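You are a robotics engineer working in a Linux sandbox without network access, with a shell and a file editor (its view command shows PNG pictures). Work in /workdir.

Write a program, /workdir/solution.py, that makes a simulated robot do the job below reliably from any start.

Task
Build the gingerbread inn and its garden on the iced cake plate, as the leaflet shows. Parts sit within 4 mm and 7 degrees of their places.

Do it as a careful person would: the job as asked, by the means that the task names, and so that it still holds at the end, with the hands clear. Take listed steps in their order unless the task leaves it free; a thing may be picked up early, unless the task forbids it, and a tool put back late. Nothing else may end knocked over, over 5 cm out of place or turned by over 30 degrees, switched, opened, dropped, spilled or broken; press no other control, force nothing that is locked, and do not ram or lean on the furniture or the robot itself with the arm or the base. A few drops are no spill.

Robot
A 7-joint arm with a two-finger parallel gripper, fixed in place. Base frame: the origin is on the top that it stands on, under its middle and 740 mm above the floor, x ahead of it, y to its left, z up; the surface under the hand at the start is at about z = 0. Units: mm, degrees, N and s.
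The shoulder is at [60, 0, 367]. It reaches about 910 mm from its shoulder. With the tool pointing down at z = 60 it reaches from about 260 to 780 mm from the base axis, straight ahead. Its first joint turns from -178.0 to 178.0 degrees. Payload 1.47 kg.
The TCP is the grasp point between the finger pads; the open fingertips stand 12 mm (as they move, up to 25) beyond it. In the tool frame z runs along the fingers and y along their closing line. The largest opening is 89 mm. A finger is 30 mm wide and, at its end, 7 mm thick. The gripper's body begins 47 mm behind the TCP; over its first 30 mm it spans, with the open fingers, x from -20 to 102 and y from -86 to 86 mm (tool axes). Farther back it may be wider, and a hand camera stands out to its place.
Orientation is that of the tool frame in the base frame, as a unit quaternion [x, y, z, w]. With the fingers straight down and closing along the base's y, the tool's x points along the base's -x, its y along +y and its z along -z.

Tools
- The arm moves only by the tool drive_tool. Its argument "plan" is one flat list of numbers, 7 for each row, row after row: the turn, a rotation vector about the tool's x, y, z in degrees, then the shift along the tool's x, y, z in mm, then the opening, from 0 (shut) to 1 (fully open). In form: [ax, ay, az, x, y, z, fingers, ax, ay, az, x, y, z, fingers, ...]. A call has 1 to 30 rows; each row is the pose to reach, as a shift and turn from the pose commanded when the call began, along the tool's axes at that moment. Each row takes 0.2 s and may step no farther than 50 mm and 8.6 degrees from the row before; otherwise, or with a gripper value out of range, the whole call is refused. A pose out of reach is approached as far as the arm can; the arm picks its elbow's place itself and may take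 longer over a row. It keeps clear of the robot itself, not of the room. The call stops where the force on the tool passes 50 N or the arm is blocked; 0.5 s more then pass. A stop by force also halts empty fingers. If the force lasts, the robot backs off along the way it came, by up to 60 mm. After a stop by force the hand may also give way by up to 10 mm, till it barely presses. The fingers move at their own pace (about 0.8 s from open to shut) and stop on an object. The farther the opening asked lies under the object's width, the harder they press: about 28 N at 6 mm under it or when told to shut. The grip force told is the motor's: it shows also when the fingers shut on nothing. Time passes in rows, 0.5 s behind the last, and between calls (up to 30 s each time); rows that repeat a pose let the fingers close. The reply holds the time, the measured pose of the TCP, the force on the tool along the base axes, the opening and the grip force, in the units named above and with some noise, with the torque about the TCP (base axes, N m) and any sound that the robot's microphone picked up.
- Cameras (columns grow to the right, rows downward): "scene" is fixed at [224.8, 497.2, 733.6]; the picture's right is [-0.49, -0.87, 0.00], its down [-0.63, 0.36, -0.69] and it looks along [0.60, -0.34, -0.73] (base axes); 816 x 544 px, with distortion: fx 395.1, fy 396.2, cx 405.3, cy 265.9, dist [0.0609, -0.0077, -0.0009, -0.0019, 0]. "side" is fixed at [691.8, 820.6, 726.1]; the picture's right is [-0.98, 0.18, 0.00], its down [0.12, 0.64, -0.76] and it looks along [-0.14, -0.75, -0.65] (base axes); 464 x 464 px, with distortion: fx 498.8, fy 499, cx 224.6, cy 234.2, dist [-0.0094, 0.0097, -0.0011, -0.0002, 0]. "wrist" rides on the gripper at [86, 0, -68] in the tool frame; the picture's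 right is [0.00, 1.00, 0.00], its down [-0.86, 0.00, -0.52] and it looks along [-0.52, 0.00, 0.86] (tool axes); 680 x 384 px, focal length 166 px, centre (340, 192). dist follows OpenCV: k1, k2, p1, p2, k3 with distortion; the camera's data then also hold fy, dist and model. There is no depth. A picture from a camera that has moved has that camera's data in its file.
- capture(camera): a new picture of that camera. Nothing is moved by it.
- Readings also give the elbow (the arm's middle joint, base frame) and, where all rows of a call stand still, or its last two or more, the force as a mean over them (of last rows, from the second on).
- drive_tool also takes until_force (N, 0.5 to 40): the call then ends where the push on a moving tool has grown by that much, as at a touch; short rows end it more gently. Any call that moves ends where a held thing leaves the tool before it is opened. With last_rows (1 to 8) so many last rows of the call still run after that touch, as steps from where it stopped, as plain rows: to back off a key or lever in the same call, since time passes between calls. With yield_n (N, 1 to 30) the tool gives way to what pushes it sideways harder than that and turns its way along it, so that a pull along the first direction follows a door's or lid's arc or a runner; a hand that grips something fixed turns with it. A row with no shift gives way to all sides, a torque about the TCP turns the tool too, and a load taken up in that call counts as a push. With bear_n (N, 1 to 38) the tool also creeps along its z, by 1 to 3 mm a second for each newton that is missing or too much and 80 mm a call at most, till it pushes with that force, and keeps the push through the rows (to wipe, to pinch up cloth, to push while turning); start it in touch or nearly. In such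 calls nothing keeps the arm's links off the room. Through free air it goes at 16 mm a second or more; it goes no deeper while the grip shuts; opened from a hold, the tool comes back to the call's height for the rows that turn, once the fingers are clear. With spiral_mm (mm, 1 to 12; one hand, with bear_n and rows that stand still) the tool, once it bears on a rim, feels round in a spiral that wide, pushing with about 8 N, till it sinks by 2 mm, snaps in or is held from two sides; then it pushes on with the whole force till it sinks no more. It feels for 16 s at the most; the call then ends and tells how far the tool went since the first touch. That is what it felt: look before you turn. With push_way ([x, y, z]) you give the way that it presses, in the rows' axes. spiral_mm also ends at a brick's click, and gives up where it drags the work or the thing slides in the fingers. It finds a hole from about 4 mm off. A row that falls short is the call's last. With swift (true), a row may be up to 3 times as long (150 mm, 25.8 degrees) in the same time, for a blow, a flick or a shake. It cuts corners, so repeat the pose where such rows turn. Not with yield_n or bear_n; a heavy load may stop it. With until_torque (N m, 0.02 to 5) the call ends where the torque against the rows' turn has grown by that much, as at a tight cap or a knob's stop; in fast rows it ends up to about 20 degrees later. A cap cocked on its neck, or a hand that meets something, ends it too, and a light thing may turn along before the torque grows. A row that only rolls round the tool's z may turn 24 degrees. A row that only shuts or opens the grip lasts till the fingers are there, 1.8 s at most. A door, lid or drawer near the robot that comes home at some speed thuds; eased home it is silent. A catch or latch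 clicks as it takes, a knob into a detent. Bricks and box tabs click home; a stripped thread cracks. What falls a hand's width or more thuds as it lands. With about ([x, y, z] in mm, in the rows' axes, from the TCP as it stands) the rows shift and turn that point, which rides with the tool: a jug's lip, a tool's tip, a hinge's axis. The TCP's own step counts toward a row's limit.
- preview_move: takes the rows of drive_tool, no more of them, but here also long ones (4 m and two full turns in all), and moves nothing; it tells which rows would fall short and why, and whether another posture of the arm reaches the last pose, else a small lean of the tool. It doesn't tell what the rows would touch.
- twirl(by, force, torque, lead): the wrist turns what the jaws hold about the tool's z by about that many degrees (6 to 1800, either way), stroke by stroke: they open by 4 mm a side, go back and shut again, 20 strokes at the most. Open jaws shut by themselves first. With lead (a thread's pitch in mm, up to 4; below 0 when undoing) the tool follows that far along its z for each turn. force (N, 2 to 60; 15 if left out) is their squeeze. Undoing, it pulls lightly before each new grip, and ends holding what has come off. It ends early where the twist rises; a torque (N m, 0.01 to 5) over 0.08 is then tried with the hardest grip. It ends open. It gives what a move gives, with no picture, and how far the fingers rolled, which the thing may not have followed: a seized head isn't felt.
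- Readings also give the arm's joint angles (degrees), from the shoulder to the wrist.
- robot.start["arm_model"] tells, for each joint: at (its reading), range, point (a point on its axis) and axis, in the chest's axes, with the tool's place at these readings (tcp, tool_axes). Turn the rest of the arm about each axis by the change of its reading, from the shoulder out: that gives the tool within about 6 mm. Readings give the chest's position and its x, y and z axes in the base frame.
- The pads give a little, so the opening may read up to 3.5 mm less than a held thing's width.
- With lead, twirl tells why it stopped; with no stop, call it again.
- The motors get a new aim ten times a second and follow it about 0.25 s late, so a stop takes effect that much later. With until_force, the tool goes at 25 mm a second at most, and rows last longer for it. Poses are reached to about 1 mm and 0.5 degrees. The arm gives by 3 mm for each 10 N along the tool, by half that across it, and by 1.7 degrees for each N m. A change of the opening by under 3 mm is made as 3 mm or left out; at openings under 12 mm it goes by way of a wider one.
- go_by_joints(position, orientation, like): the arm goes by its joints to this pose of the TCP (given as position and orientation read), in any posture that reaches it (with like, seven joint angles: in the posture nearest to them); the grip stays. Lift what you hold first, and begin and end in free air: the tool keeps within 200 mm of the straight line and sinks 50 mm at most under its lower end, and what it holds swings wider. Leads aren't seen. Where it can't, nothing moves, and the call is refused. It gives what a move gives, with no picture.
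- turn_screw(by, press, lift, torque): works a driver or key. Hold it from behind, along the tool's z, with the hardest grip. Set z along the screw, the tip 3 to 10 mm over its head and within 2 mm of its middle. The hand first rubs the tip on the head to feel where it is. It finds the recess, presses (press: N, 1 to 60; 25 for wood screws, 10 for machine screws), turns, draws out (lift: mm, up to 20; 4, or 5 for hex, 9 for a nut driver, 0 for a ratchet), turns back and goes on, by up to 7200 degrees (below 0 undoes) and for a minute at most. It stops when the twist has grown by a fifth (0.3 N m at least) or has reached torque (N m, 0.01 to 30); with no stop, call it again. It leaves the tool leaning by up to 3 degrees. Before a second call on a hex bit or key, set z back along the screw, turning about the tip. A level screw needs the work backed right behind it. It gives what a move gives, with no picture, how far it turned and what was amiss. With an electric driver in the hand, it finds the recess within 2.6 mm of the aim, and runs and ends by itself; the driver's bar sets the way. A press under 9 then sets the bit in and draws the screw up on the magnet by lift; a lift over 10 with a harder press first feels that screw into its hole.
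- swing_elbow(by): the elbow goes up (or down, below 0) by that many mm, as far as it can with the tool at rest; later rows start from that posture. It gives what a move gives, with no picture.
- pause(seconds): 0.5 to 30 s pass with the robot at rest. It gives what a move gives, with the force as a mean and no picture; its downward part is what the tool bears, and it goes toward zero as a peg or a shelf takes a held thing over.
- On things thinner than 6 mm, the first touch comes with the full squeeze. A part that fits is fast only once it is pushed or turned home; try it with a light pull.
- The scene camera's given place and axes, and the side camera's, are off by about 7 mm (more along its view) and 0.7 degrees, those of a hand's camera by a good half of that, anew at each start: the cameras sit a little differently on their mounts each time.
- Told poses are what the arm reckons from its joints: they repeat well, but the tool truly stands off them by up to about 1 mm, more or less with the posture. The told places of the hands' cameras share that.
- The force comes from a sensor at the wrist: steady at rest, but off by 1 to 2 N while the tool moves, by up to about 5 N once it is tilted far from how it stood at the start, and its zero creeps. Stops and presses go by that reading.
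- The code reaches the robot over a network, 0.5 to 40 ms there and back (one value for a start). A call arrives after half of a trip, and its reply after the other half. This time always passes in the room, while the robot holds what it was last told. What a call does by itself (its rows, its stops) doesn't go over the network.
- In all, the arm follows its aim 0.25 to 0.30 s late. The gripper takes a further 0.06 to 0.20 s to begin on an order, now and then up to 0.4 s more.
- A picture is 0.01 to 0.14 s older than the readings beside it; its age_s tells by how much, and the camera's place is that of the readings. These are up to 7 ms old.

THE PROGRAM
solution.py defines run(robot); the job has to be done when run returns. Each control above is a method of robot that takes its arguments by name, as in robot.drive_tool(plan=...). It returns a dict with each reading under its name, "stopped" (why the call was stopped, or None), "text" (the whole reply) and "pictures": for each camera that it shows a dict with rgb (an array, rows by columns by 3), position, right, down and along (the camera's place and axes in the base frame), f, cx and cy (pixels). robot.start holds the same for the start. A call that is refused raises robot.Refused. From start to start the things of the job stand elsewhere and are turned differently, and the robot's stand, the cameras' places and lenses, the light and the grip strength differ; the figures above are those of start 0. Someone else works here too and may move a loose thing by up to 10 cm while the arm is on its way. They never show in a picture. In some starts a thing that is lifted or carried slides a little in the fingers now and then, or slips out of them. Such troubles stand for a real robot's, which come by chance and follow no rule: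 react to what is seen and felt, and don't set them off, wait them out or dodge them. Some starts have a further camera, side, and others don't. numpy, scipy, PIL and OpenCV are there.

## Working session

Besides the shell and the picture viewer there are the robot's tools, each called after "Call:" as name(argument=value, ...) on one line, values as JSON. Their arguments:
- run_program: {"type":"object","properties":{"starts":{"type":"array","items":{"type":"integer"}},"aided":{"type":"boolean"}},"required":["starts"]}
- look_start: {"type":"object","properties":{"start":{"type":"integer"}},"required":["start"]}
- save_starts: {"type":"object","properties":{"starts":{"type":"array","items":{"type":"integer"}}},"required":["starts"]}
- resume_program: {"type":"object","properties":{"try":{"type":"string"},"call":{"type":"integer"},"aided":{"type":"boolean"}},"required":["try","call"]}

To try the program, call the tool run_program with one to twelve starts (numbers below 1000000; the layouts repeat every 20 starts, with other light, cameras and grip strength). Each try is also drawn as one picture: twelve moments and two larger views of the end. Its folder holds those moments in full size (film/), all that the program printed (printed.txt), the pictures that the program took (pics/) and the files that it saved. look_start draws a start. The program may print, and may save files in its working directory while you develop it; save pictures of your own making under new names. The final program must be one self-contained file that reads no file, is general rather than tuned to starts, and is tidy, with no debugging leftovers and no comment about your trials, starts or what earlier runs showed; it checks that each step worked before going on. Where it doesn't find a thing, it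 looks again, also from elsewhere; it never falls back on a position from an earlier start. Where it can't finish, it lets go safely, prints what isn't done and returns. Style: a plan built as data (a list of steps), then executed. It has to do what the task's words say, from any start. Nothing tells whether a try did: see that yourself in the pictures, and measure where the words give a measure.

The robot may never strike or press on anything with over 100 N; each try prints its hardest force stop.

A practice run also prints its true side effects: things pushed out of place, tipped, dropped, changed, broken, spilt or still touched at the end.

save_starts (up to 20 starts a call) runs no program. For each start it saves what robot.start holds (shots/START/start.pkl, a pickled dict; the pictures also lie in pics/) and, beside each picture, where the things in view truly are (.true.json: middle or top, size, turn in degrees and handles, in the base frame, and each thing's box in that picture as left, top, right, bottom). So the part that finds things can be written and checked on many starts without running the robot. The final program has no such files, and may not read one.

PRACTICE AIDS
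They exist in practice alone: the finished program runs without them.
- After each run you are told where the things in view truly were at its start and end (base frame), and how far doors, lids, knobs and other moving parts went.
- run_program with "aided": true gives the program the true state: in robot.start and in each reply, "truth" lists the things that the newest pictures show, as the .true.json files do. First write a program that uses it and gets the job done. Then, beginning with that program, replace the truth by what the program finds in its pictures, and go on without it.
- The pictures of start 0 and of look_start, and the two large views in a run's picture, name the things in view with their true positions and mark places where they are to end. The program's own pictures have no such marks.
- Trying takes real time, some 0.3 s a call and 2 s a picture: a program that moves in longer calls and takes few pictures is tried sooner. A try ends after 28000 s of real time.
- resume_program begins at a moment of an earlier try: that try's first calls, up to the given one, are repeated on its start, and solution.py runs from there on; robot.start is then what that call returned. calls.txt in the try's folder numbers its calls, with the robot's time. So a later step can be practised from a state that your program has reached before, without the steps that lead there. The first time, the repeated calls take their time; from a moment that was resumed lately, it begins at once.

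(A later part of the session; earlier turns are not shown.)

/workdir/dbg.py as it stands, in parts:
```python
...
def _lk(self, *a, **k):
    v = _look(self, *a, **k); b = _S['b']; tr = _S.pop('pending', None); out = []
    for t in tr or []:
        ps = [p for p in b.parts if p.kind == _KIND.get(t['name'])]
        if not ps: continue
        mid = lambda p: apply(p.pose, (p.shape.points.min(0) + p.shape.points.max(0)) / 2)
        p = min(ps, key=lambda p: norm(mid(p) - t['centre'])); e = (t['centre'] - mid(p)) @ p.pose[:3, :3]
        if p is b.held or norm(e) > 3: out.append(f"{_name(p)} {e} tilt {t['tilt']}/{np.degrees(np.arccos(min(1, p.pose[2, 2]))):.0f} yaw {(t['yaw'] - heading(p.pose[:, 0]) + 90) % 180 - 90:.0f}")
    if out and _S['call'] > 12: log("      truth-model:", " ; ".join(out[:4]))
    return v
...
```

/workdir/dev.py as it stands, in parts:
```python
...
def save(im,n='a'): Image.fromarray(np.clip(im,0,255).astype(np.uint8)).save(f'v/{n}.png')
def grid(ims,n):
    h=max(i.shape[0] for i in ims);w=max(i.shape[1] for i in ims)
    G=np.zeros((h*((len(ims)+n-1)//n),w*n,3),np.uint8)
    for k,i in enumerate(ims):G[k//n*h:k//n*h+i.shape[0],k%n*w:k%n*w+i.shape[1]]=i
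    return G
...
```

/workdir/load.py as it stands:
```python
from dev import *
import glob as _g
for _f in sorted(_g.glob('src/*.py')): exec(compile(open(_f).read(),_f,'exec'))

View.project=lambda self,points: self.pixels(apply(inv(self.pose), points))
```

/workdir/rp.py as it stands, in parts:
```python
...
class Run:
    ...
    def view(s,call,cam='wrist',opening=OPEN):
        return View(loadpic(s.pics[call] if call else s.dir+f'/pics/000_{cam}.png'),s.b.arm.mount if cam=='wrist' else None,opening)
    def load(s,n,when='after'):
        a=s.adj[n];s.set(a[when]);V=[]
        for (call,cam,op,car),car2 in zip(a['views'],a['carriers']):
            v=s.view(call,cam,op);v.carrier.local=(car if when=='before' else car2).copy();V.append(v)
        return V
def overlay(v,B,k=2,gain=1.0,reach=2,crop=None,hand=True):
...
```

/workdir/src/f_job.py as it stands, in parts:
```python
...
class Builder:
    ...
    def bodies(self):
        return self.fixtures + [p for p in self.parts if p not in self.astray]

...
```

Call:
run_program(starts=[85,65,45,83,86,81,84,58], aided=true)

```text
start 85: the program ran to its end; ended at 775 s after 387 calls; force stops 0; side effects: none; picture: runs/032_start85/film.png
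truly, at the start (base frame, mm): iced cake plate middle [579.0, 84.0, 29.0], turned 140.0 degrees; gingerbread side wall middle [867.0, -10.0, 44.0], turned 140.0 degrees; gingerbread gable middle [733.0, -169.0, 77.0], turned 140.0 degrees; gingerbread roof middle [800.0, -89.0, 62.0], turned 140.0 degrees; split fir biscuit middle [381.0, 198.0, 52.0], turned 140.0 degrees; pointed fir biscuit middle [347.0, 158.0, 60.0], turned 140.0 degrees; gingerbread fence middle [407.0, 244.0, 32.0], turned 140.0 degrees; gingerbread side wall middle [901.0, 30.0, 44.0], turned 140.0 degrees; gingerbread gable middle [766.0, -129.0, 77.0], turned 140.0 degrees; gingerbread roof middle [833.0, -50.0, 62.0], turned 140.0 degrees; split fir biscuit middle [305.0, 263.0, 52.0], turned 140.0 degrees; pointed fir biscuit middle [271.0, 223.0, 60.0], turned 140.0 degrees; gingerbread fence middle [441.0, 284.0, 32.0], turned 140.0 degrees; gingerbread sign middle [340.0, 319.0, 45.0], turned 140.0 degrees; short peppermint stick middle [624.0, 268.0, 44.0], turned 140.0 degrees; short peppermint stick middle [582.0, 304.0, 44.0], turned 140.0 degrees
truly, at the end (base frame, mm): iced cake plate middle [579.0, 84.0, 29.0], turned 140.0 degrees; gingerbread side wall middle [599.0, 22.0, 60.0], turned 50.0 degrees; gingerbread gable middle [586.0, 91.0, 93.0], turned 140.0 degrees; gingerbread roof middle [525.0, 82.0, 126.0], turned -130.0 degrees; split fir biscuit middle [643.0, -30.0, 68.0], turned -130.0 degrees; pointed fir biscuit middle [643.0, -31.0, 76.0], turned -40.0 degrees; gingerbread fence middle [568.0, 218.0, 48.0], turned 140.0 degrees; gingerbread side wall middle [515.0, 93.0, 60.0], turned 50.0 degrees; gingerbread gable middle [528.0, 22.0, 93.0], turned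 140.0 degrees; gingerbread roof middle [587.0, 30.0, 126.0], turned -130.0 degrees; split fir biscuit middle [457.0, 128.0, 68.0], turned -130.0 degrees; pointed fir biscuit middle [457.0, 128.0, 76.0], turned 140.0 degrees; gingerbread fence middle [714.0, 96.0, 48.0], turned 140.0 degrees; gingerbread sign middle [508.0, 196.0, 61.0], turned -40.0 degrees; short peppermint stick middle [663.0, 138.0, 60.0], turned -175.0 degrees; short peppermint stick middle [619.0, 174.0, 60.0], turned -145.0 degrees

start 65: the program ran to its end; ended at 1007 s after 501 calls; force stops 0; side effects: none; picture: runs/032_start65/film.png
truly, at the start (base frame, mm): iced cake plate middle [579.0, 84.0, 29.0], turned 140.0 degrees; gingerbread side wall middle [867.0, -10.0, 44.0], turned 140.0 degrees; gingerbread gable middle [733.0, -169.0, 77.0], turned 140.0 degrees; gingerbread roof middle [800.0, -89.0, 62.0], turned 140.0 degrees; split fir biscuit middle [381.0, 198.0, 52.0], turned 140.0 degrees; pointed fir biscuit middle [347.0, 158.0, 60.0], turned 140.0 degrees; gingerbread fence middle [407.0, 244.0, 32.0], turned 140.0 degrees; gingerbread side wall middle [901.0, 30.0, 44.0], turned 140.0 degrees; gingerbread gable middle [766.0, -129.0, 77.0], turned 140.0 degrees; gingerbread roof middle [833.0, -50.0, 62.0], turned 140.0 degrees; split fir biscuit middle [305.0, 263.0, 52.0], turned 140.0 degrees; pointed fir biscuit middle [271.0, 223.0, 60.0], turned 140.0 degrees; gingerbread fence middle [441.0, 284.0, 32.0], turned 140.0 degrees; gingerbread sign middle [340.0, 319.0, 45.0], turned 140.0 degrees; short peppermint stick middle [624.0, 268.0, 44.0], turned 140.0 degrees; short peppermint stick middle [582.0, 304.0, 44.0], turned 140.0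 degrees
truly, at the end (base frame, mm): iced cake plate middle [579.0, 84.0, 29.0], turned 140.0 degrees; gingerbread side wall middle [599.0, 21.0, 60.0], turned 50.0 degrees; gingerbread gable middle [586.0, 91.0, 93.0], turned 140.0 degrees; gingerbread roof middle [525.0, 82.0, 126.0], turned -130.0 degrees; split fir biscuit middle [643.0, -30.0, 68.0], turned -130.0 degrees; pointed fir biscuit middle [644.0, -31.0, 76.0], turned -40.0 degrees; gingerbread fence middle [569.0, 219.0, 48.0], turned 140.0 degrees; gingerbread side wall middle [514.0, 92.0, 60.0], turned 50.0 degrees; gingerbread gable middle [528.0, 21.0, 93.0], turned 140.0 degrees; gingerbread roof middle [587.0, 29.0, 126.0], turned -130.0 degrees; split fir biscuit middle [457.0, 129.0, 68.0], turned -130.0 degrees; pointed fir biscuit middle [457.0, 129.0, 76.0], turned 140.0 degrees; gingerbread fence middle [714.0, 95.0, 48.0], turned 140.0 degrees; gingerbread sign middle [508.0, 198.0, 61.0], turned -40.0 degrees; short peppermint stick middle [663.0, 139.0, 60.0], turned -153.0 degrees; short peppermint stick middle [620.0, 174.0, 60.0], turned -146.0 degrees
With 0 of 20 parts in place: the wall didn't go home.
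With 16 of 20 parts in place: the fence didn't go home.

start 45: the program ran to its end; ended at 759 s after 385 calls; force stops 0; side effects: none; picture: runs/032_start45/film.png
truly, at the start (base frame, mm): iced cake plate middle [579.0, 84.0, 29.0], turned 140.0 degrees; gingerbread side wall middle [867.0, -10.0, 44.0], turned 140.0 degrees; gingerbread gable middle [733.0, -169.0, 77.0], turned 140.0 degrees; gingerbread roof middle [800.0, -89.0, 62.0], turned 140.0 degrees; split fir biscuit middle [381.0, 198.0, 52.0], turned 140.0 degrees; pointed fir biscuit middle [347.0, 158.0, 60.0], turned 140.0 degrees; gingerbread fence middle [407.0, 244.0, 32.0], turned 140.0 degrees; gingerbread side wall middle [901.0, 30.0, 44.0], turned 140.0 degrees; gingerbread gable middle [766.0, -129.0, 77.0], turned 140.0 degrees; gingerbread roof middle [833.0, -50.0, 62.0], turned 140.0 degrees; split fir biscuit middle [305.0, 263.0, 52.0], turned 140.0 degrees; pointed fir biscuit middle [271.0, 223.0, 60.0], turned 140.0 degrees; gingerbread fence middle [441.0, 284.0, 32.0], turned 140.0 degrees; gingerbread sign middle [340.0, 319.0, 45.0], turned 140.0 degrees; short peppermint stick middle [624.0, 268.0, 44.0], turned 140.0 degrees; short peppermint stick middle [582.0, 304.0, 44.0], turned 140.0 degrees
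truly, at the end (base frame, mm): iced cake plate middle [579.0, 84.0, 29.0], turned 140.0 degrees; gingerbread side wall middle [599.0, 21.0, 60.0], turned 50.0 degrees; gingerbread gable middle [586.0, 92.0, 93.0], turned 140.0 degrees; gingerbread roof middle [526.0, 83.0, 126.0], turned -130.0 degrees; split fir biscuit middle [643.0, -30.0, 68.0], turned -130.0 degrees; pointed fir biscuit middle [643.0, -31.0, 76.0], turned -40.0 degrees; gingerbread fence middle [568.0, 218.0, 48.0], turned 140.0 degrees; gingerbread side wall middle [515.0, 93.0, 60.0], turned 50.0 degrees; gingerbread gable middle [528.0, 22.0, 93.0], turned 140.0 degrees; gingerbread roof middle [588.0, 30.0, 126.0], turned -130.0 degrees; split fir biscuit middle [457.0, 128.0, 68.0], turned -130.0 degrees; pointed fir biscuit middle [456.0, 128.0, 76.0], turned 139.0 degrees; gingerbread fence middle [714.0, 95.0, 48.0], turned 140.0 degrees; gingerbread sign middle [507.0, 197.0, 61.0], turned -40.0 degrees; short peppermint stick middle [663.0, 139.0, 60.0], turned -175.0 degrees; short peppermint stick middle [620.0, 174.0, 60.0], turned -146.0 degrees

start 83: the program ran to its end; ended at 905 s after 459 calls; force stops 0; side effects: none; picture: runs/032_start83/film.png
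truly, at the start (base frame, mm): iced cake plate middle [325.0, -348.0, 29.0], turned 0.0 degrees; gingerbread side wall middle [45.0, -460.0, 44.0], turned 0.0 degrees; gingerbread gable middle [46.0, -252.0, 77.0], turned 0.0 degrees; gingerbread roof middle [45.0, -356.0, 62.0], turned 0.0 degrees; split fir biscuit middle [551.0, -308.0, 52.0], turned 0.0 degrees; pointed fir biscuit middle [551.0, -256.0, 60.0], turned 0.0 degrees; gingerbread fence middle [560.0, -360.0, 32.0], turned 0.0 degrees; gingerbread side wall middle [44.0, -512.0, 44.0], turned 0.0 degrees; gingerbread gable middle [46.0, -304.0, 77.0], turned 0.0 degrees; gingerbread roof middle [45.0, -408.0, 62.0], turned 0.0 degrees; split fir biscuit middle [651.0, -309.0, 52.0], turned 0.0 degrees; pointed fir biscuit middle [651.0, -257.0, 60.0], turned 0.0 degrees; gingerbread fence middle [560.0, -412.0, 32.0], turned 0.0 degrees; gingerbread sign middle [660.0, -375.0, 45.0], turned 0.0 degrees; short peppermint stick middle [409.0, -518.0, 44.0], turned 0.0 degrees; short peppermint stick middle [464.0, -519.0, 44.0], turned 0.0 degrees
truly, at the end (base frame, mm): iced cake plate middle [326.0, -348.0, 29.0], turned 0.0 degrees; gingerbread side wall middle [271.0, -312.0, 60.0], turned -90.0 degrees; gingerbread gable middle [325.0, -357.0, 93.0], turned 179.0 degrees; gingerbread roof middle [284.0, -312.0, 126.0], turned 89.0 degrees; split fir biscuit middle [204.0, -302.0, 68.0], turned -90.0 degrees; pointed fir biscuit middle [203.0, -302.0, 76.0], turned 179.0 degrees; gingerbread fence middle [421.0, -444.0, 48.0], turned 0.0 degrees; gingerbread side wall middle [381.0, -313.0, 60.0], turned -90.0 degrees; gingerbread gable middle [326.0, -267.0, 93.0], turned -1.0 degrees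; gingerbread roof middle [366.0, -313.0, 126.0], turned -91.0 degrees; split fir biscuit middle [448.0, -303.0, 68.0], turned -91.0 degrees; pointed fir biscuit middle [448.0, -302.0, 76.0], turned 0.0 degrees; gingerbread fence middle [230.0, -443.0, 48.0], turned 180.0 degrees; gingerbread sign middle [453.0, -388.0, 61.0], turned 0.0 degrees; short peppermint stick middle [297.0, -443.0, 60.0], turned 30.0 degrees; short peppermint stick middle [353.0, -443.0, 60.0], turned 75.0 degrees
With 16 of 20 parts in place: the fence didn't go home.

start 86: the program ran to its end; ended at 2011 s after 814 calls; force stops 0; side effects: none; picture: runs/032_start86/film.png
truly, at the start (base frame, mm): iced cake plate middle [523.0, 28.0, 29.0], turned 40.0 degrees; gingerbread side wall middle [384.0, -241.0, 44.0], turned 40.0 degrees; gingerbread gable middle [249.0, -82.0, 77.0], turned 40.0 degrees; gingerbread roof middle [316.0, -162.0, 62.0], turned 40.0 degrees; split fir biscuit middle [667.0, 205.0, 52.0], turned 40.0 degrees; pointed fir biscuit middle [634.0, 245.0, 60.0], turned 40.0 degrees; gingerbread fence middle [709.0, 172.0, 32.0], turned 40.0 degrees; gingerbread side wall middle [418.0, -280.0, 44.0], turned 40.0 degrees; gingerbread gable middle [283.0, -122.0, 77.0], turned 40.0 degrees; gingerbread roof middle [350.0, -201.0, 62.0], turned 40.0 degrees; split fir biscuit middle [743.0, 270.0, 52.0], turned 40.0 degrees; pointed fir biscuit middle [710.0, 310.0, 60.0], turned 40.0 degrees; gingerbread fence middle [742.0, 133.0, 32.0], turned 40.0 degrees; gingerbread sign middle [794.0, 226.0, 45.0], turned 40.0 degrees; short peppermint stick middle [697.0, -46.0, 44.0], turned 40.0 degrees; short peppermint stick middle [739.0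, -10.0, 44.0], turned 40.0 degrees
truly, at the end (base frame, mm): iced cake plate middle [523.0, 28.0, 29.0], turned 40.0 degrees; gingerbread side wall middle [458.0, 20.0, 60.0], turned 130.0 degrees; gingerbread gable middle [529.0, 20.0, 93.0], turned 40.0 degrees; gingerbread roof middle [469.0, 28.0, 126.0], turned -50.0 degrees; split fir biscuit middle [400.0, -16.0, 68.0], turned -50.0 degrees; pointed fir biscuit middle [400.0, -15.0, 76.0], turned 40.0 degrees; gingerbread fence middle [709.0, 172.0, 32.0], turned 40.0 degrees; gingerbread side wall middle [542.0, 90.0, 60.0], turned -50.0 degrees; gingerbread gable middle [471.0, 89.0, 93.0], turned 40.0 degrees; gingerbread roof middle [531.0, 81.0, 126.0], turned -50.0 degrees; split fir biscuit middle [586.0, 142.0, 68.0], turned -50.0 degrees; pointed fir biscuit middle [586.0, 142.0, 76.0], turned 40.0 degrees; gingerbread fence middle [742.0, 133.0, 32.0], turned 40.0 degrees; gingerbread sign middle [794.0, 226.0, 45.0], turned 40.0 degrees; short peppermint stick middle [697.0, -46.0, 44.0], turned 40.0 degrees; short peppermint stick middle [739.0, -10.0, 44.0], turned 40.0 degrees
With 1 of 20 parts in place: the wall has left the fingers.
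With 1 of 20 parts in place: a part isn't where it was.
With 11 of 20 parts in place: no gumdrop stood where the fingers could take it.
With 11 of 20 parts in place: no gumdrop stood where the fingers could take it.
With 11 of 20 parts in place: no gumdrop stood where the fingers could take it.
With 11 of 20 parts in place: no gumdrop stood where the fingers could take it.
With 11 of 20 parts in place: no gumdrop stood where the fingers could take it.
With 11 of 20 parts in place: no gumdrop stood where the fingers could take it.
With 11 of 20 parts in place: no gumdrop stood where the fingers could take it.
With 11 of 20 parts in place: no gumdrop stood where the fingers could take it.
Not done: gumdrop (step 8), gumdrop (step 8), gumdrop (step 8), gumdrop (step 8), sign (step 9), fence (step 10), fence (step 10), stick (step 11), stick (step 11)

start 81: the program ran to its end; ended at 671 s after 357 calls; force stops 0; side effects: none; picture: runs/032_start81/film.png
truly, at the start (base frame, mm): iced cake plate middle [249.0, 438.0, 29.0], turned 96.0 degrees; gingerbread side wall middle [392.0, 171.0, 44.0], turned 96.0 degrees; gingerbread gable middle [185.0, 150.0, 77.0], turned 96.0 degrees; gingerbread roof middle [289.0, 161.0, 62.0], turned 96.0 degrees; split fir biscuit middle [186.0, 658.0, 52.0], turned 96.0 degrees; pointed fir biscuit middle [134.0, 653.0, 60.0], turned 96.0 degrees; gingerbread fence middle [237.0, 673.0, 32.0], turned 96.0 degrees; gingerbread side wall middle [444.0, 177.0, 44.0], turned 96.0 degrees; gingerbread gable middle [237.0, 156.0, 77.0], turned 96.0 degrees; gingerbread roof middle [341.0, 166.0, 62.0], turned 96.0 degrees; split fir biscuit middle [176.0, 758.0, 52.0], turned 96.0 degrees; pointed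 fir biscuit middle [124.0, 752.0, 60.0], turned 96.0 degrees; gingerbread fence middle [288.0, 679.0, 32.0], turned 96.0 degrees; gingerbread sign middle [240.0, 774.0, 45.0], turned 96.0 degrees; short peppermint stick middle [410.0, 540.0, 44.0], turned 96.0 degrees; short peppermint stick middle [404.0, 595.0, 44.0], turned 96.0 degrees
truly, at the end (base frame, mm): iced cake plate middle [249.0, 438.0, 29.0], turned 96.0 degrees; gingerbread side wall middle [220.0, 380.0, 60.0], turned 6.0 degrees; gingerbread gable middle [260.0, 439.0, 93.0], turned 96.0 degrees; gingerbread roof middle [219.0, 394.0, 126.0], turned 6.0 degrees; split fir biscuit middle [217.0, 313.0, 68.0], turned 6.0 degrees; pointed fir biscuit middle [217.0, 313.0, 76.0], turned 97.0 degrees; gingerbread fence middle [335.0, 542.0, 48.0], turned 95.0 degrees; gingerbread side wall middle [209.0, 489.0, 60.0], turned -174.0 degrees; gingerbread gable middle [170.0, 430.0, 93.0], turned 96.0 degrees; gingerbread roof middle [210.0, 474.0, 126.0], turned -174.0 degrees; split fir biscuit middle [192.0, 555.0, 68.0], turned 6.0 degrees; pointed fir biscuit middle [191.0, 555.0, 76.0], turned 96.0 degrees; gingerbread fence middle [355.0, 353.0, 48.0], turned 96.0 degrees; gingerbread sign middle [276.0, 570.0, 61.0], turned 96.0 degrees; short peppermint stick middle [347.0, 420.0, 60.0], turned 96.0 degrees; short peppermint stick middle [341.0, 476.0, 60.0], turned 126.0 degrees

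start 84: the program ran to its end; ended at 691 s after 372 calls; force stops 0; side effects: none; picture: runs/032_start84/film.png
truly, at the start (base frame, mm): iced cake plate middle [423.0, -309.0, 29.0], turned -7.0 degrees; gingerbread side wall middle [132.0, -390.0, 44.0], turned -7.0 degrees; gingerbread gable middle [156.0, -184.0, 77.0], turned -7.0 degrees; gingerbread roof middle [144.0, -287.0, 62.0], turned -7.0 degrees; split fir biscuit middle [652.0, -295.0, 52.0], turned -7.0 degrees; pointed fir biscuit middle [658.0, -243.0, 60.0], turned -7.0 degrees; gingerbread fence middle [655.0, -348.0, 32.0], turned -7.0 degrees; gingerbread side wall middle [126.0, -442.0, 44.0], turned -7.0 degrees; gingerbread gable middle [150.0, -236.0, 77.0], turned -7.0 degrees; gingerbread roof middle [138.0, -339.0, 62.0], turned -7.0 degrees; split fir biscuit middle [751.0, -307.0, 52.0], turned -7.0 degrees; pointed fir biscuit middle [757.0, -255.0, 60.0], turned -7.0 degrees; gingerbread fence middle [649.0, -399.0, 32.0], turned -7.0 degrees; gingerbread sign middle [753.0, -374.0, 45.0], turned -7.0 degrees; short peppermint stick middle [488.0, -488.0, 44.0], turned -7.0 degrees; short peppermint stick middle [542.0, -495.0, 44.0], turned -7.0 degrees
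truly, at the end (base frame, mm): iced cake plate middle [423.0, -309.0, 29.0], turned -7.0 degrees; gingerbread side wall middle [373.0, -268.0, 60.0], turned -97.0 degrees; gingerbread gable middle [422.0, -319.0, 93.0], turned -7.0 degrees; gingerbread roof middle [387.0, -270.0, 126.0], turned 83.0 degrees; split fir biscuit middle [307.0, -250.0, 68.0], turned -97.0 degrees; pointed fir biscuit middle [308.0, -249.0, 76.0], turned -7.0 degrees; gingerbread fence middle [506.0, -415.0, 48.0], turned -7.0 degrees; gingerbread side wall middle [482.0, -281.0, 60.0], turned -97.0 degrees; gingerbread gable middle [433.0, -229.0, 93.0], turned -7.0 degrees; gingerbread roof middle [468.0, -278.0, 126.0], turned -97.0 degrees; split fir biscuit middle [550.0, -279.0, 68.0], turned -97.0 degrees; pointed fir biscuit middle [550.0, -279.0, 76.0], turned -7.0 degrees; gingerbread fence middle [318.0, -394.0, 48.0], turned -7.0 degrees; gingerbread sign middle [546.0, -364.0, 61.0], turned -7.0 degrees; short peppermint stick middle [384.0, -402.0, 60.0], turned -7.0 degrees; short peppermint stick middle [440.0, -407.0, 60.0], turned 23.0 degrees

start 58: the program ran to its end; ended at 713 s after 372 calls; force stops 0; side effects: none; picture: runs/032_start58/film.png
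truly, at the start (base frame, mm): iced cake plate middle [412.0, -360.0, 29.0], turned 1.0 degrees; gingerbread side wall middle [135.0, -482.0, 44.0], turned 1.0 degrees; gingerbread gable middle [130.0, -274.0, 77.0], turned 1.0 degrees; gingerbread roof middle [133.0, -378.0, 62.0], turned 1.0 degrees; split fir biscuit middle [636.0, -313.0, 52.0], turned 1.0 degrees; pointed fir biscuit middle [635.0, -261.0, 60.0], turned 1.0 degrees; gingerbread fence middle [648.0, -365.0, 32.0], turned 1.0 degrees; gingerbread side wall middle [137.0, -534.0, 44.0], turned 1.0 degrees; gingerbread gable middle [131.0, -326.0, 77.0], turned 1.0 degrees; gingerbread roof middle [134.0, -430.0, 62.0], turned 1.0 degrees; split fir biscuit middle [736.0, -310.0, 52.0], turned 1.0 degrees; pointed fir biscuit middle [735.0, -258.0, 60.0], turned 1.0 degrees; gingerbread fence middle [649.0, -417.0, 32.0], turned 1.0 degrees; gingerbread sign middle [748.0, -376.0, 45.0], turned 1.0 degrees; short peppermint stick middle [502.0, -528.0, 44.0], turned 1.0 degrees; short peppermint stick middle [557.0, -526.0, 44.0], turned 1.0 degrees
truly, at the end (base frame, mm): iced cake plate middle [412.0, -360.0, 29.0], turned 1.0 degrees; gingerbread side wall middle [357.0, -326.0, 60.0], turned -88.0 degrees; gingerbread gable middle [412.0, -369.0, 93.0], turned 1.0 degrees; gingerbread roof middle [371.0, -326.0, 126.0], turned 91.0 degrees; split fir biscuit middle [290.0, -318.0, 68.0], turned -89.0 degrees; pointed fir biscuit middle [290.0, -318.0, 76.0], turned 1.0 degrees; gingerbread fence middle [510.0, -453.0, 48.0], turned 1.0 degrees; gingerbread side wall middle [467.0, -323.0, 60.0], turned -88.0 degrees; gingerbread gable middle [410.0, -280.0, 93.0], turned 1.0 degrees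; gingerbread roof middle [452.0, -324.0, 126.0], turned -89.0 degrees; split fir biscuit middle [533.0, -312.0, 68.0], turned -89.0 degrees; pointed fir biscuit middle [533.0, -311.0, 76.0], turned 2.0 degrees; gingerbread fence middle [320.0, -458.0, 48.0], turned 1.0 degrees; gingerbread sign middle [542.0, -396.0, 61.0], turned 1.0 degrees; short peppermint stick middle [387.0, -456.0, 60.0], turned 32.0 degrees; short peppermint stick middle [442.0, -455.0, 60.0], turned 2.0 degrees
```

```bash
cd /workdir && grep -v "drive\|fit[0-9]\|SITS\|DETOUR\|truth-model\|recognise" runs/032_start86/log.txt | cut -c1-190 | head -90
```

```text
[  0    0.0] survey 
[ 15   41.5] pick wall#0 c0 w8.0 tool[  0.   -0.  180.    0.   -0.   50.6] lean 0->0 to [  0.  -0. -90.  55.  36.  30.]
[ 21   60.4] put wall@[55.  35.5] c0 w8.0 tool[  0.   -0.  180.    0.   -0.   50.6] lean 0->0 to [  0.  -0. -90.  55.  36.  30.]
[ 27   71.0] SEAT wall 0 0.4 [-0.   0.6]
[ 30   74.7] pick wall#1 c12 w8.0 tool[  0.   -0.  180.    0.   -0.   68.6] lean 0->0 to [  0.   -0.2 -90.  -55.2  36.3  29.7]
[ 36   87.4] put wall@[-55.   35.5] c12 w8.0 tool[  0.   -0.  180.    0.   -0.   68.6] lean 0->0 to [  0.   -0.2 -90.  -55.2  36.3  29.7]
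[ 37   94.0] !! TROUBLE in put the wall has left the fingers
[ 37   94.0] doubt wall#1
[ 37   94.0] search wall#1
[ 50  126.4] FOUND wall#1 [-134.9 -144.6   30.1] up [-0.0, -0.91, 0.42]
[ 50  126.4] review
[ 56  142.8] stand_up wall#1
[ 56  142.8] pick wall#1 c74 w80 tool[ 35.6 -35.6  84.8   0.  -15.3  44.6] lean 20->46 to [   0.    -0.     0.  -280.2 -116.    14. ]
[ 58  156.6] doubt yellow gumdrop#16
[ 58  156.6] doubt orange gumdrop#17
[ 58  156.6] !! TROUBLE in pick a part isn't where it was
[ 58  156.6] !! TROUBLE in stand_up a part isn't where it was
[ 58  156.6] doubt wall#1
[ 58  156.6] search wall#1
[ 71  191.7] FOUND wall#1 [-134.5 -144.1   30.8] up [0.01, -0.91, 0.42]
[ 71  191.7] search yellow gumdrop#16
[118  325.4] MISSED yellow gumdrop#16 [-135.  -170.    24.4] up [-0.0, 0.0, 1.0]
[118  325.4] search orange gumdrop#17
[165  451.2] MISSED orange gumdrop#17 [ -80.  -170.    24.4] up [-0.0, 0.0, 1.0]
[165  451.2] review
[172  470.7] stand_up wall#1
[172  470.7] pick wall#1 c75 w80 tool[ 19.8 -19.8  88.4   0.  -17.3  41.7] lean 40->25 to [   0.    -0.     0.  -280.2 -116.    14. ]
[172  470.7] untwist  
[174  484.5]     go_by n0 {'like': array([-29.,   7.,  28., 105.,  -5.,  70., -66.])} at [ -5.4 -67.8 350.5] F [ 0.4  0.  -0.1] w 83.6 g 0.1 J [-28   7  27 105  -4  70 -66]  
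[175  485.9]     go_by n0 {'like': array([-27.,   6.,  26., 102.,  -4.,  75., -35.])} at [-11.9 -62.4 373.9] F [ 0.4 -0.2 -0.3] w 83.6 g 0.1 J [-26   6  25 102  -4  75 -36]  
[176  487.2]     go_by n0 {'like': array([-25.,   5.,  25.,  99.,  -4.,  80.,  -5.])} at [-18.9 -55.5 397. ] F [ 0.4 -0.  -0.3] w 83.6 g 0.0 J [-24   5  24  99  -4  80  -4]  
[177  488.2]     go_by n0 {'like': array([-18.,   3.,  16.,  96.,  -3.,  84.,  -3.])} at [-20.6 -54.6 427.4] F [ 0.7 -0.3 -0. ] w 83.6 g 0.1 J [-24   3  23  96  -3  84  -3]  
[178  489.3]     go_by n0 {'like': array([-10.,   2.,   8.,  93.,  -1.,  87.,  -2.])} at [-23.7 -51.1 458.3] F [ 0.5 -0.2 -0.2] w 83.6 g 0.1 J [-24   2  23  93  -2  87  -1]  
[179  490.4]     go_by n0 {'like': array([-3.,  0.,  0., 90.,  0., 90.,  0.])} at [-28.2 -47.1 489.9] F [ 0.4  0.2 -0.3] w 83.6 g 0.0 J [-25   0  22  90   0  90   0]  
[185  503.5] set_down c75 w80 tool[ 19.8 -19.8  88.4   0.  -17.3  41.7] lean 40->25 to [   0.    -0.     0.  -280.2 -116.    14. ]
[188  519.5] SEAT wall 0 14.0 [ 0.6 -0.1]
[192  526.8] SEAT wall 1 14.2 [-0.5  2.5]
[194  530.5] SEAT wall 2 2.5 [-0.9 -2.3]
[196  534.1] doubt wall#1
[196  534.1] search wall#1
[209  571.8] FOUND wall#1 [-281.6 -115.8   44. ] up [0.0, 0.0, 1.0]
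[209  571.8] pick wall#1 c11 w8.0 tool[  0.   -0.  180.    0.   -0.   68.6] lean 0->0 to [ -0.2  -0.3 -90.  -54.8  35.4  29.8]
[216  590.1] put wall@[-55.   35.5] c11 w8.0 tool[  0.   -0.  180.    0.   -0.   68.6] lean 0->0 to [ -0.2  -0.3 -90.  -54.8  35.4  29.8]
[222  601.0] SEAT wall 0 0.0 [0.1 0.2]
[225  604.7] pick gable#4 c0 w8.0 tool[  0.   -0.  180.    0.   -0.  115.1] lean 0->0 to [-0.1 -0.1 -0.  -0.2 80.5 29.9]
[231  618.1] put gable@[ 0.  80.5] c0 w8.0 tool[  0.   -0.  180.    0.   -0.  115.1] lean 0->0 to [-0.1 -0.1 -0.  -0.2 80.5 29.9]
[238  632.4] SEAT gable 0 0.4 [-0.4 -0.4]
[241  636.1] pick gable#5 c4 w8.0 tool[  9.4   0.  179.8   2.5  -0.  112. ] lean 6->6 to [-0.1 -0.2 -0.  -0.8 -9.  30.9]
[247  648.6] put gable@[ 0.  -9.5] c4 w8.0 tool[  9.4   0.  179.8   2.5  -0.  112. ] lean 6->6 to [-0.1 -0.2 -0.  -0.8 -9.  30.9]
[254  663.4] SEAT gable 0 0.6 [ 0.2 -0.2]
[257  667.3] pick roof#2 c2 w8.0 tool[  0.   -0.  180.    0.   -0.   89.6] lean 0->50 to [ 39.  -39.  -83.8  77.4  35.3  94.8]
[263  679.5] put roof@[77.8 35.5] c2 w8.0 tool[  0.   -0.  180.    0.   -0.   89.6] lean 0->50 to [ 39.  -39.  -83.8  77.4  35.3  94.8]
[274  698.3] pick roof#3 c4 w8.0 tool[  0.   -0.  180.    0.   -0.   95.6] lean 0->50 to [-38.8  38.8 -83.7 -77.8  36.5  93.8]
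[280  710.9] put roof@[-77.8  35.5] c4 w8.0 tool[  0.   -0.  180.    0.   -0.   95.6] lean 0->50 to [-38.8  38.8 -83.7 -77.8  36.5  93.8]
[291  728.3] pick ridge#15 c25 w10.0 tool[ 0.  30.   0.   6.2  0.  18.2] lean 30->30 to [ -0.3   0.2  90.   -0.5  36.5 158.2]
[298  744.1] put ridge@[ 0.  35.5] c25 w10.0 tool[ 0.  30.   0.   6.2  0.  18.2] lean 30->30 to [ -0.3   0.2  90.   -0.5  36.5 158.2]
[304  755.2] SEAT ridge 0 0.9 [0.3 0. ]
[307  759.0] pick split fir#6 c0 w8.0 tool[  0.   -0.  180.    0.   -0.   76.1] lean 0->0 to [  -0.1   -0.2  -90.  -121.2   45.8   29.3]
[313  771.4] put split fir@[-122.    45.5] c0 w8.0 tool[  0.   -0.  180.    0.   -0.   76.1] lean 0->0 to [  -0.1   -0.2  -90.  -121.2   45.8   29.3]
[319  783.2] SEAT split fir 0 0.1 [0.2 0. ]
[322  787.1] pick split fir#7 c4 w8.0 tool[ 0.  12.   0.  -0.9  0.  69.6] lean 12->12 to [ -0.2   0.1  90.1 121.5  45.8  30.3]
[332  804.5] put split fir@[122.   45.5] c4 w8.0 tool[ 0.  12.   0.  -0.9  0.  69.6] lean 12->12 to [ -0.2   0.1  90.1 121.5  45.8  30.3]
[338  814.7] SEAT split fir 0 -0.1 [-0.4  0.1]
[341  818.4] pick pointed fir#8 c17 w8.0 tool[ 0.  -0.   0.  21.   0.  77.9] lean 0->0 to [   0.5    0.1 -179.9 -122.    46.6   29.4]
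[364  865.7] put pointed fir@[-122.    45.5] c17 w8.0 tool[ 0.  -0.   0.  21.   0.  77.9] lean 0->0 to [   0.5    0.1 -179.9 -122.    46.6   29.4]
[371  878.4] SEAT pointed fir 0 38.0 [ 0.5 -0.6]
[375  887.2] SEAT pointed fir 1 0.3 [-1.   1.2]
[378  890.9] pick pointed fir#9 c18 w8.0 tool[ 0.  -0.   0.  21.   0.  77.9] lean 0->0 to [ -0.2  -0.1 179.9 121.3  44.2  31.1]
[398  928.3] put pointed fir@[122.   45.5] c18 w8.0 tool[ 0.  -0.   0.  21.   0.  77.9] lean 0->0 to [ -0.2  -0.1 179.9 121.3  44.2  31.1]
[405  943.0] SEAT pointed fir 0 0.4 [0.2 0.3]
[408  946.8] search orange gumdrop#17
[452 1058.6] MISSED orange gumdrop#17 [ -80.  -170.    24.4] up [-0.0, 0.0, 1.0]
[452 1058.6] review
[458 1073.2] search orange gumdrop#17
[502 1184.8] MISSED orange gumdrop#17 [ -80.  -170.    24.4] up [-0.0, 0.0, 1.0]
[502 1184.8] review
[510 1209.3] search orange gumdrop#17
[555 1331.1] MISSED orange gumdrop#17 [ -80.  -170.    24.4] up [-0.0, 0.0, 1.0]
[555 1331.1] review
[562 1349.6] search orange gumdrop#17
[607 1464.5] MISSED orange gumdrop#17 [ -80.  -170.    24.4] up [-0.0, 0.0, 1.0]
[607 1464.5] review
[614 1482.2] search orange gumdrop#17
[658 1594.0] MISSED orange gumdrop#17 [ -80.  -170.    24.4] up [-0.0, 0.0, 1.0]
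[658 1594.0] review
[666 1620.4] search orange gumdrop#17
[710 1735.4] MISSED orange gumdrop#17 [ -80.  -170.    24.4] up [-0.0, 0.0, 1.0]
[710 1735.4] review
[716 1750.0] search orange gumdrop#17
[762 1870.3] MISSED orange gumdrop#17 [ -80.  -170.    24.4] up [-0.0, 0.0, 1.0]
```

View /workdir/runs/032_start86/film.png

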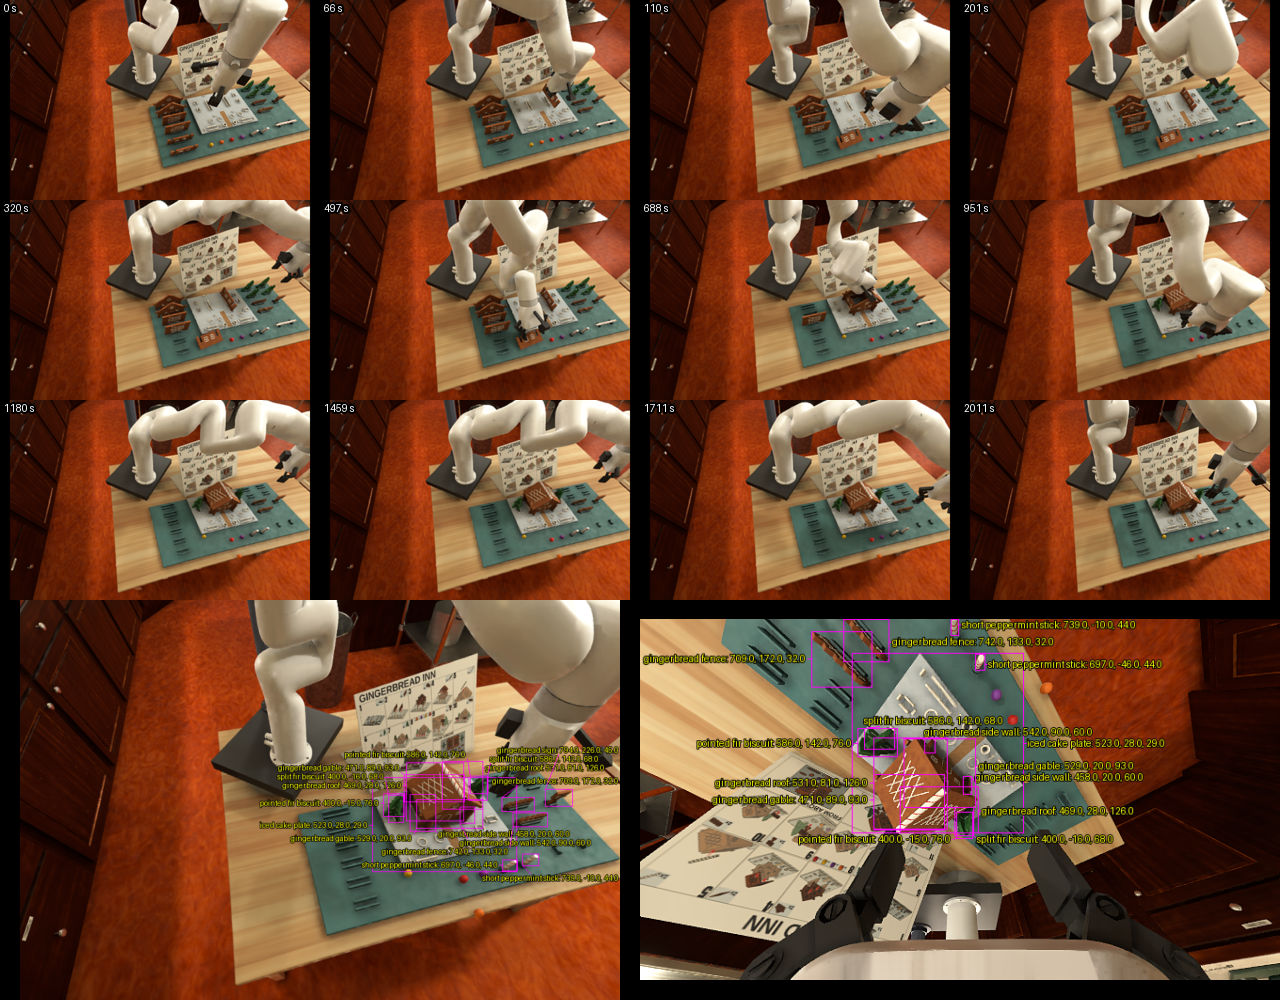

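```bash
cd /workdir && export OMP_NUM_THREADS=1 && cat > g86.py <<'E'
from rp import *
R=Run('032_start86');C=[c for c in R.pics if 408<c<=420];print(C)
n=max(i for i,a in enumerate(R.adj) if a['views'][0][0]<=408);R.load(n)
ims=[overlay(R.view(c),R.b.bodies(),k=2,crop=(140,0,540,300)) for c in C[:3]]+[overlay(R.view(c),R.b.bodies(),k=2,crop=(140,0,540,300)) for c in [c for c in R.pics if 37<c<=50][3:4]]
save(grid(ims,2))
E
python3 g86.py; grep "truth-model\|SEAT" runs/032_*/log.txt | grep "pointed fir" | sed 's/runs.032_start//; s/.log.txt//; s/  */ /g; s/truth-model: //' | cut -c1-90
```

```text
[410, 412, 414, 416, 418, 420]
45:[ 14 38.1] gable#5 [ 2.5 -2.6 0.5] tilt 0/0 yaw -0 ; roof#3 [ 2. -3. -0.] tilt 0/0 yaw 
45:[188 378.6] pointed fir#8 [ 0.5 -0.2 0.1] tilt 1/0 yaw 0
45:[190 380.5] pointed fir#8 [-0.3 -0.8 0. ] tilt 1/0 yaw 0
45:[193 389.7] SEAT pointed fir 0 0.0 [-0.8 0.3]
45:[220 444.4] pointed fir#9 [-0.9 0.1 -1. ] tilt 0/0 yaw 0
45:[222 446.4] pointed fir#9 [-0.6 0.3 0. ] tilt 0/0 yaw 0
45:[225 452.0] SEAT pointed fir 0 38.3 [-0.4 -0.6]
45:[229 460.8] SEAT pointed fir 1 -0.0 [0.7 0.7]
58:[188 368.6] pointed fir#8 [ 0.3 0.2 -0.2] tilt 0/0 yaw 0
58:[190 370.5] pointed fir#8 [-0. -0.4 -0.5] tilt 0/0 yaw -0
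58:[193 379.7] SEAT pointed fir 0 -0.1 [0.4 0.3]
58:[218 425.2] pointed fir#9 [-0.6 0.4 0. ] tilt 0/0 yaw 0
58:[220 427.1] pointed fir#9 [-0.1 0.4 0.4] tilt 0/0 yaw -0
58:[223 436.4] SEAT pointed fir 0 -0.1 [-0.1 -0. ]
65:[ 15 41.1] split fir#6 [ 2.4 -3. 0. ] tilt 0/0 yaw 0 ; pointed fir#8 [ 2.7 -2.5 0. ] ti
65:[239 487.0] pointed fir#8 [ 0.5 0.7 -0.3] tilt 1/0 yaw 0
65:[241 488.9] pointed fir#8 [0.7 0.8 0. ] tilt 1/0 yaw 0
65:[244 498.3] SEAT pointed fir 0 0.4 [-0.2 0. ]
65:[270 547.6] pointed fir#9 [ 0.6 -0.6 -0.2] tilt 0/0 yaw 0
65:[272 549.6] pointed fir#9 [ 0.5 -0.2 -0.4] tilt 0/0 yaw 0
65:[275 558.9] SEAT pointed fir 0 0.2 [ 0.3 -0.1]
81:[178 345.2] pointed fir#8 [-0.4 -0.6 -0.4] tilt 0/0 yaw 0
81:[180 347.1] pointed fir#8 [ 0.3 -0.7 -0.4] tilt 0/0 yaw 0
81:[183 356.3] SEAT pointed fir 0 0.6 [ 0.4 -0.2]
81:[206 398.2] pointed fir#9 [-0.3 -0.5 -0.5] tilt 1/0 yaw 0
81:[208 400.1] pointed fir#9 [-0. -0.1 0.2] tilt 1/0 yaw 0
81:[211 409.4] SEAT pointed fir 0 0.0 [-0.2 -0.1]
83:[189 366.6] pointed fir#8 [0.2 0.2 0.2] tilt 0/0 yaw -0
83:[191 368.5] pointed fir#8 [ 0. -0.4 0.1] tilt 0/0 yaw 0
83:[194 377.7] SEAT pointed fir 0 0.3 [-0.2 -0.2]
83:[218 425.2] pointed fir#9 [-0.2 -0.7 0.3] tilt 1/0 yaw 0
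83:[220 427.1] pointed fir#8 [ 2.2 1.8 -0.8] tilt 0/0 yaw -0 ; pointed fir#9 [ 0.1 -0.3 0.
83:[223 433.0] SEAT pointed fir 0 33.6 [0.2 0. ]
83:[227 443.4] SEAT pointed fir 1 -1.0 [-0.8 0.7]
83:[230 447.3] pointed fir#8 [ 2.4 2.3 -1.2] tilt 0/0 yaw -0
84:[189 359.2] pointed fir#8 [-0.1 -0.2 -0.5] tilt 1/0 yaw 0
84:[191 361.0] pointed fir#8 [-0.3 0.1 0.2] tilt 1/0 yaw -0
84:[194 370.1] SEAT pointed fir 0 -0.1 [0.2 0.1]
84:[215 409.8] pointed fir#9 [0.2 0.1 0. ] tilt 0/0 yaw -0
84:[217 411.6] pointed fir#9 [-0.2 -0. -0.3] tilt 0/0 yaw -0
84:[220 420.7] SEAT pointed fir 0 -0.1 [ 0. -0.2]
85:[ 13 37.1] wall#1 [ 3.8 -0.1 -0. ] tilt 0/0 yaw 1 ; roof#3 [ 3.2 -0.5 -0. ] tilt 0/0 ya
85:[ 15 41.2] wall#1 [ 3.8 -0.1 -0. ] tilt 0/0 yaw 1 ; roof#3 [ 3.2 -0.5 -0. ] tilt 0/0 ya
85:[189 396.7] pointed fir#8 [-0.2 -0.5 0.4] tilt 0/0 yaw 0
85:[191 398.6] pointed fir#8 [ 0. -0.3 -0.5] tilt 0/0 yaw 0
85:[194 407.9] SEAT pointed fir 0 0.1 [-0.3 0.5]
85:[226 464.1] pointed fir#9 [0.1 0.1 0.2] tilt 1/0 yaw 0
85:[228 466.1] pointed fir#9 [ 0.8 -0.3 0. ] tilt 1/0 yaw 0
85:[231 475.4] SEAT pointed fir 0 0.1 [-0.4 -0.3]
86:[366 870.9] pointed fir#8 [ 0.1 -0.7 0.5] tilt 0/0 yaw 1
86:[368 872.8] pointed fir#8 [ 0.5 -0.9 -0. ] tilt 0/0 yaw -0
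86:[371 878.4] SEAT pointed fir 0 38.0 [ 0.5 -0.6]
86:[375 887.2] SEAT pointed fir 1 0.3 [-1. 1.2]
86:[400 931.9] split fir#7 [ 2.9 0.1 -1.1] tilt 0/0 yaw -0 ; pointed fir#9 [ 0.5 -0.7 -0.3
86:[402 933.8] pointed fir#9 [ 0.3 -0. 0.5] tilt 0/0 yaw -0
86:[405 943.0] SEAT pointed fir 0 0.4 [0.2 0.3]
```

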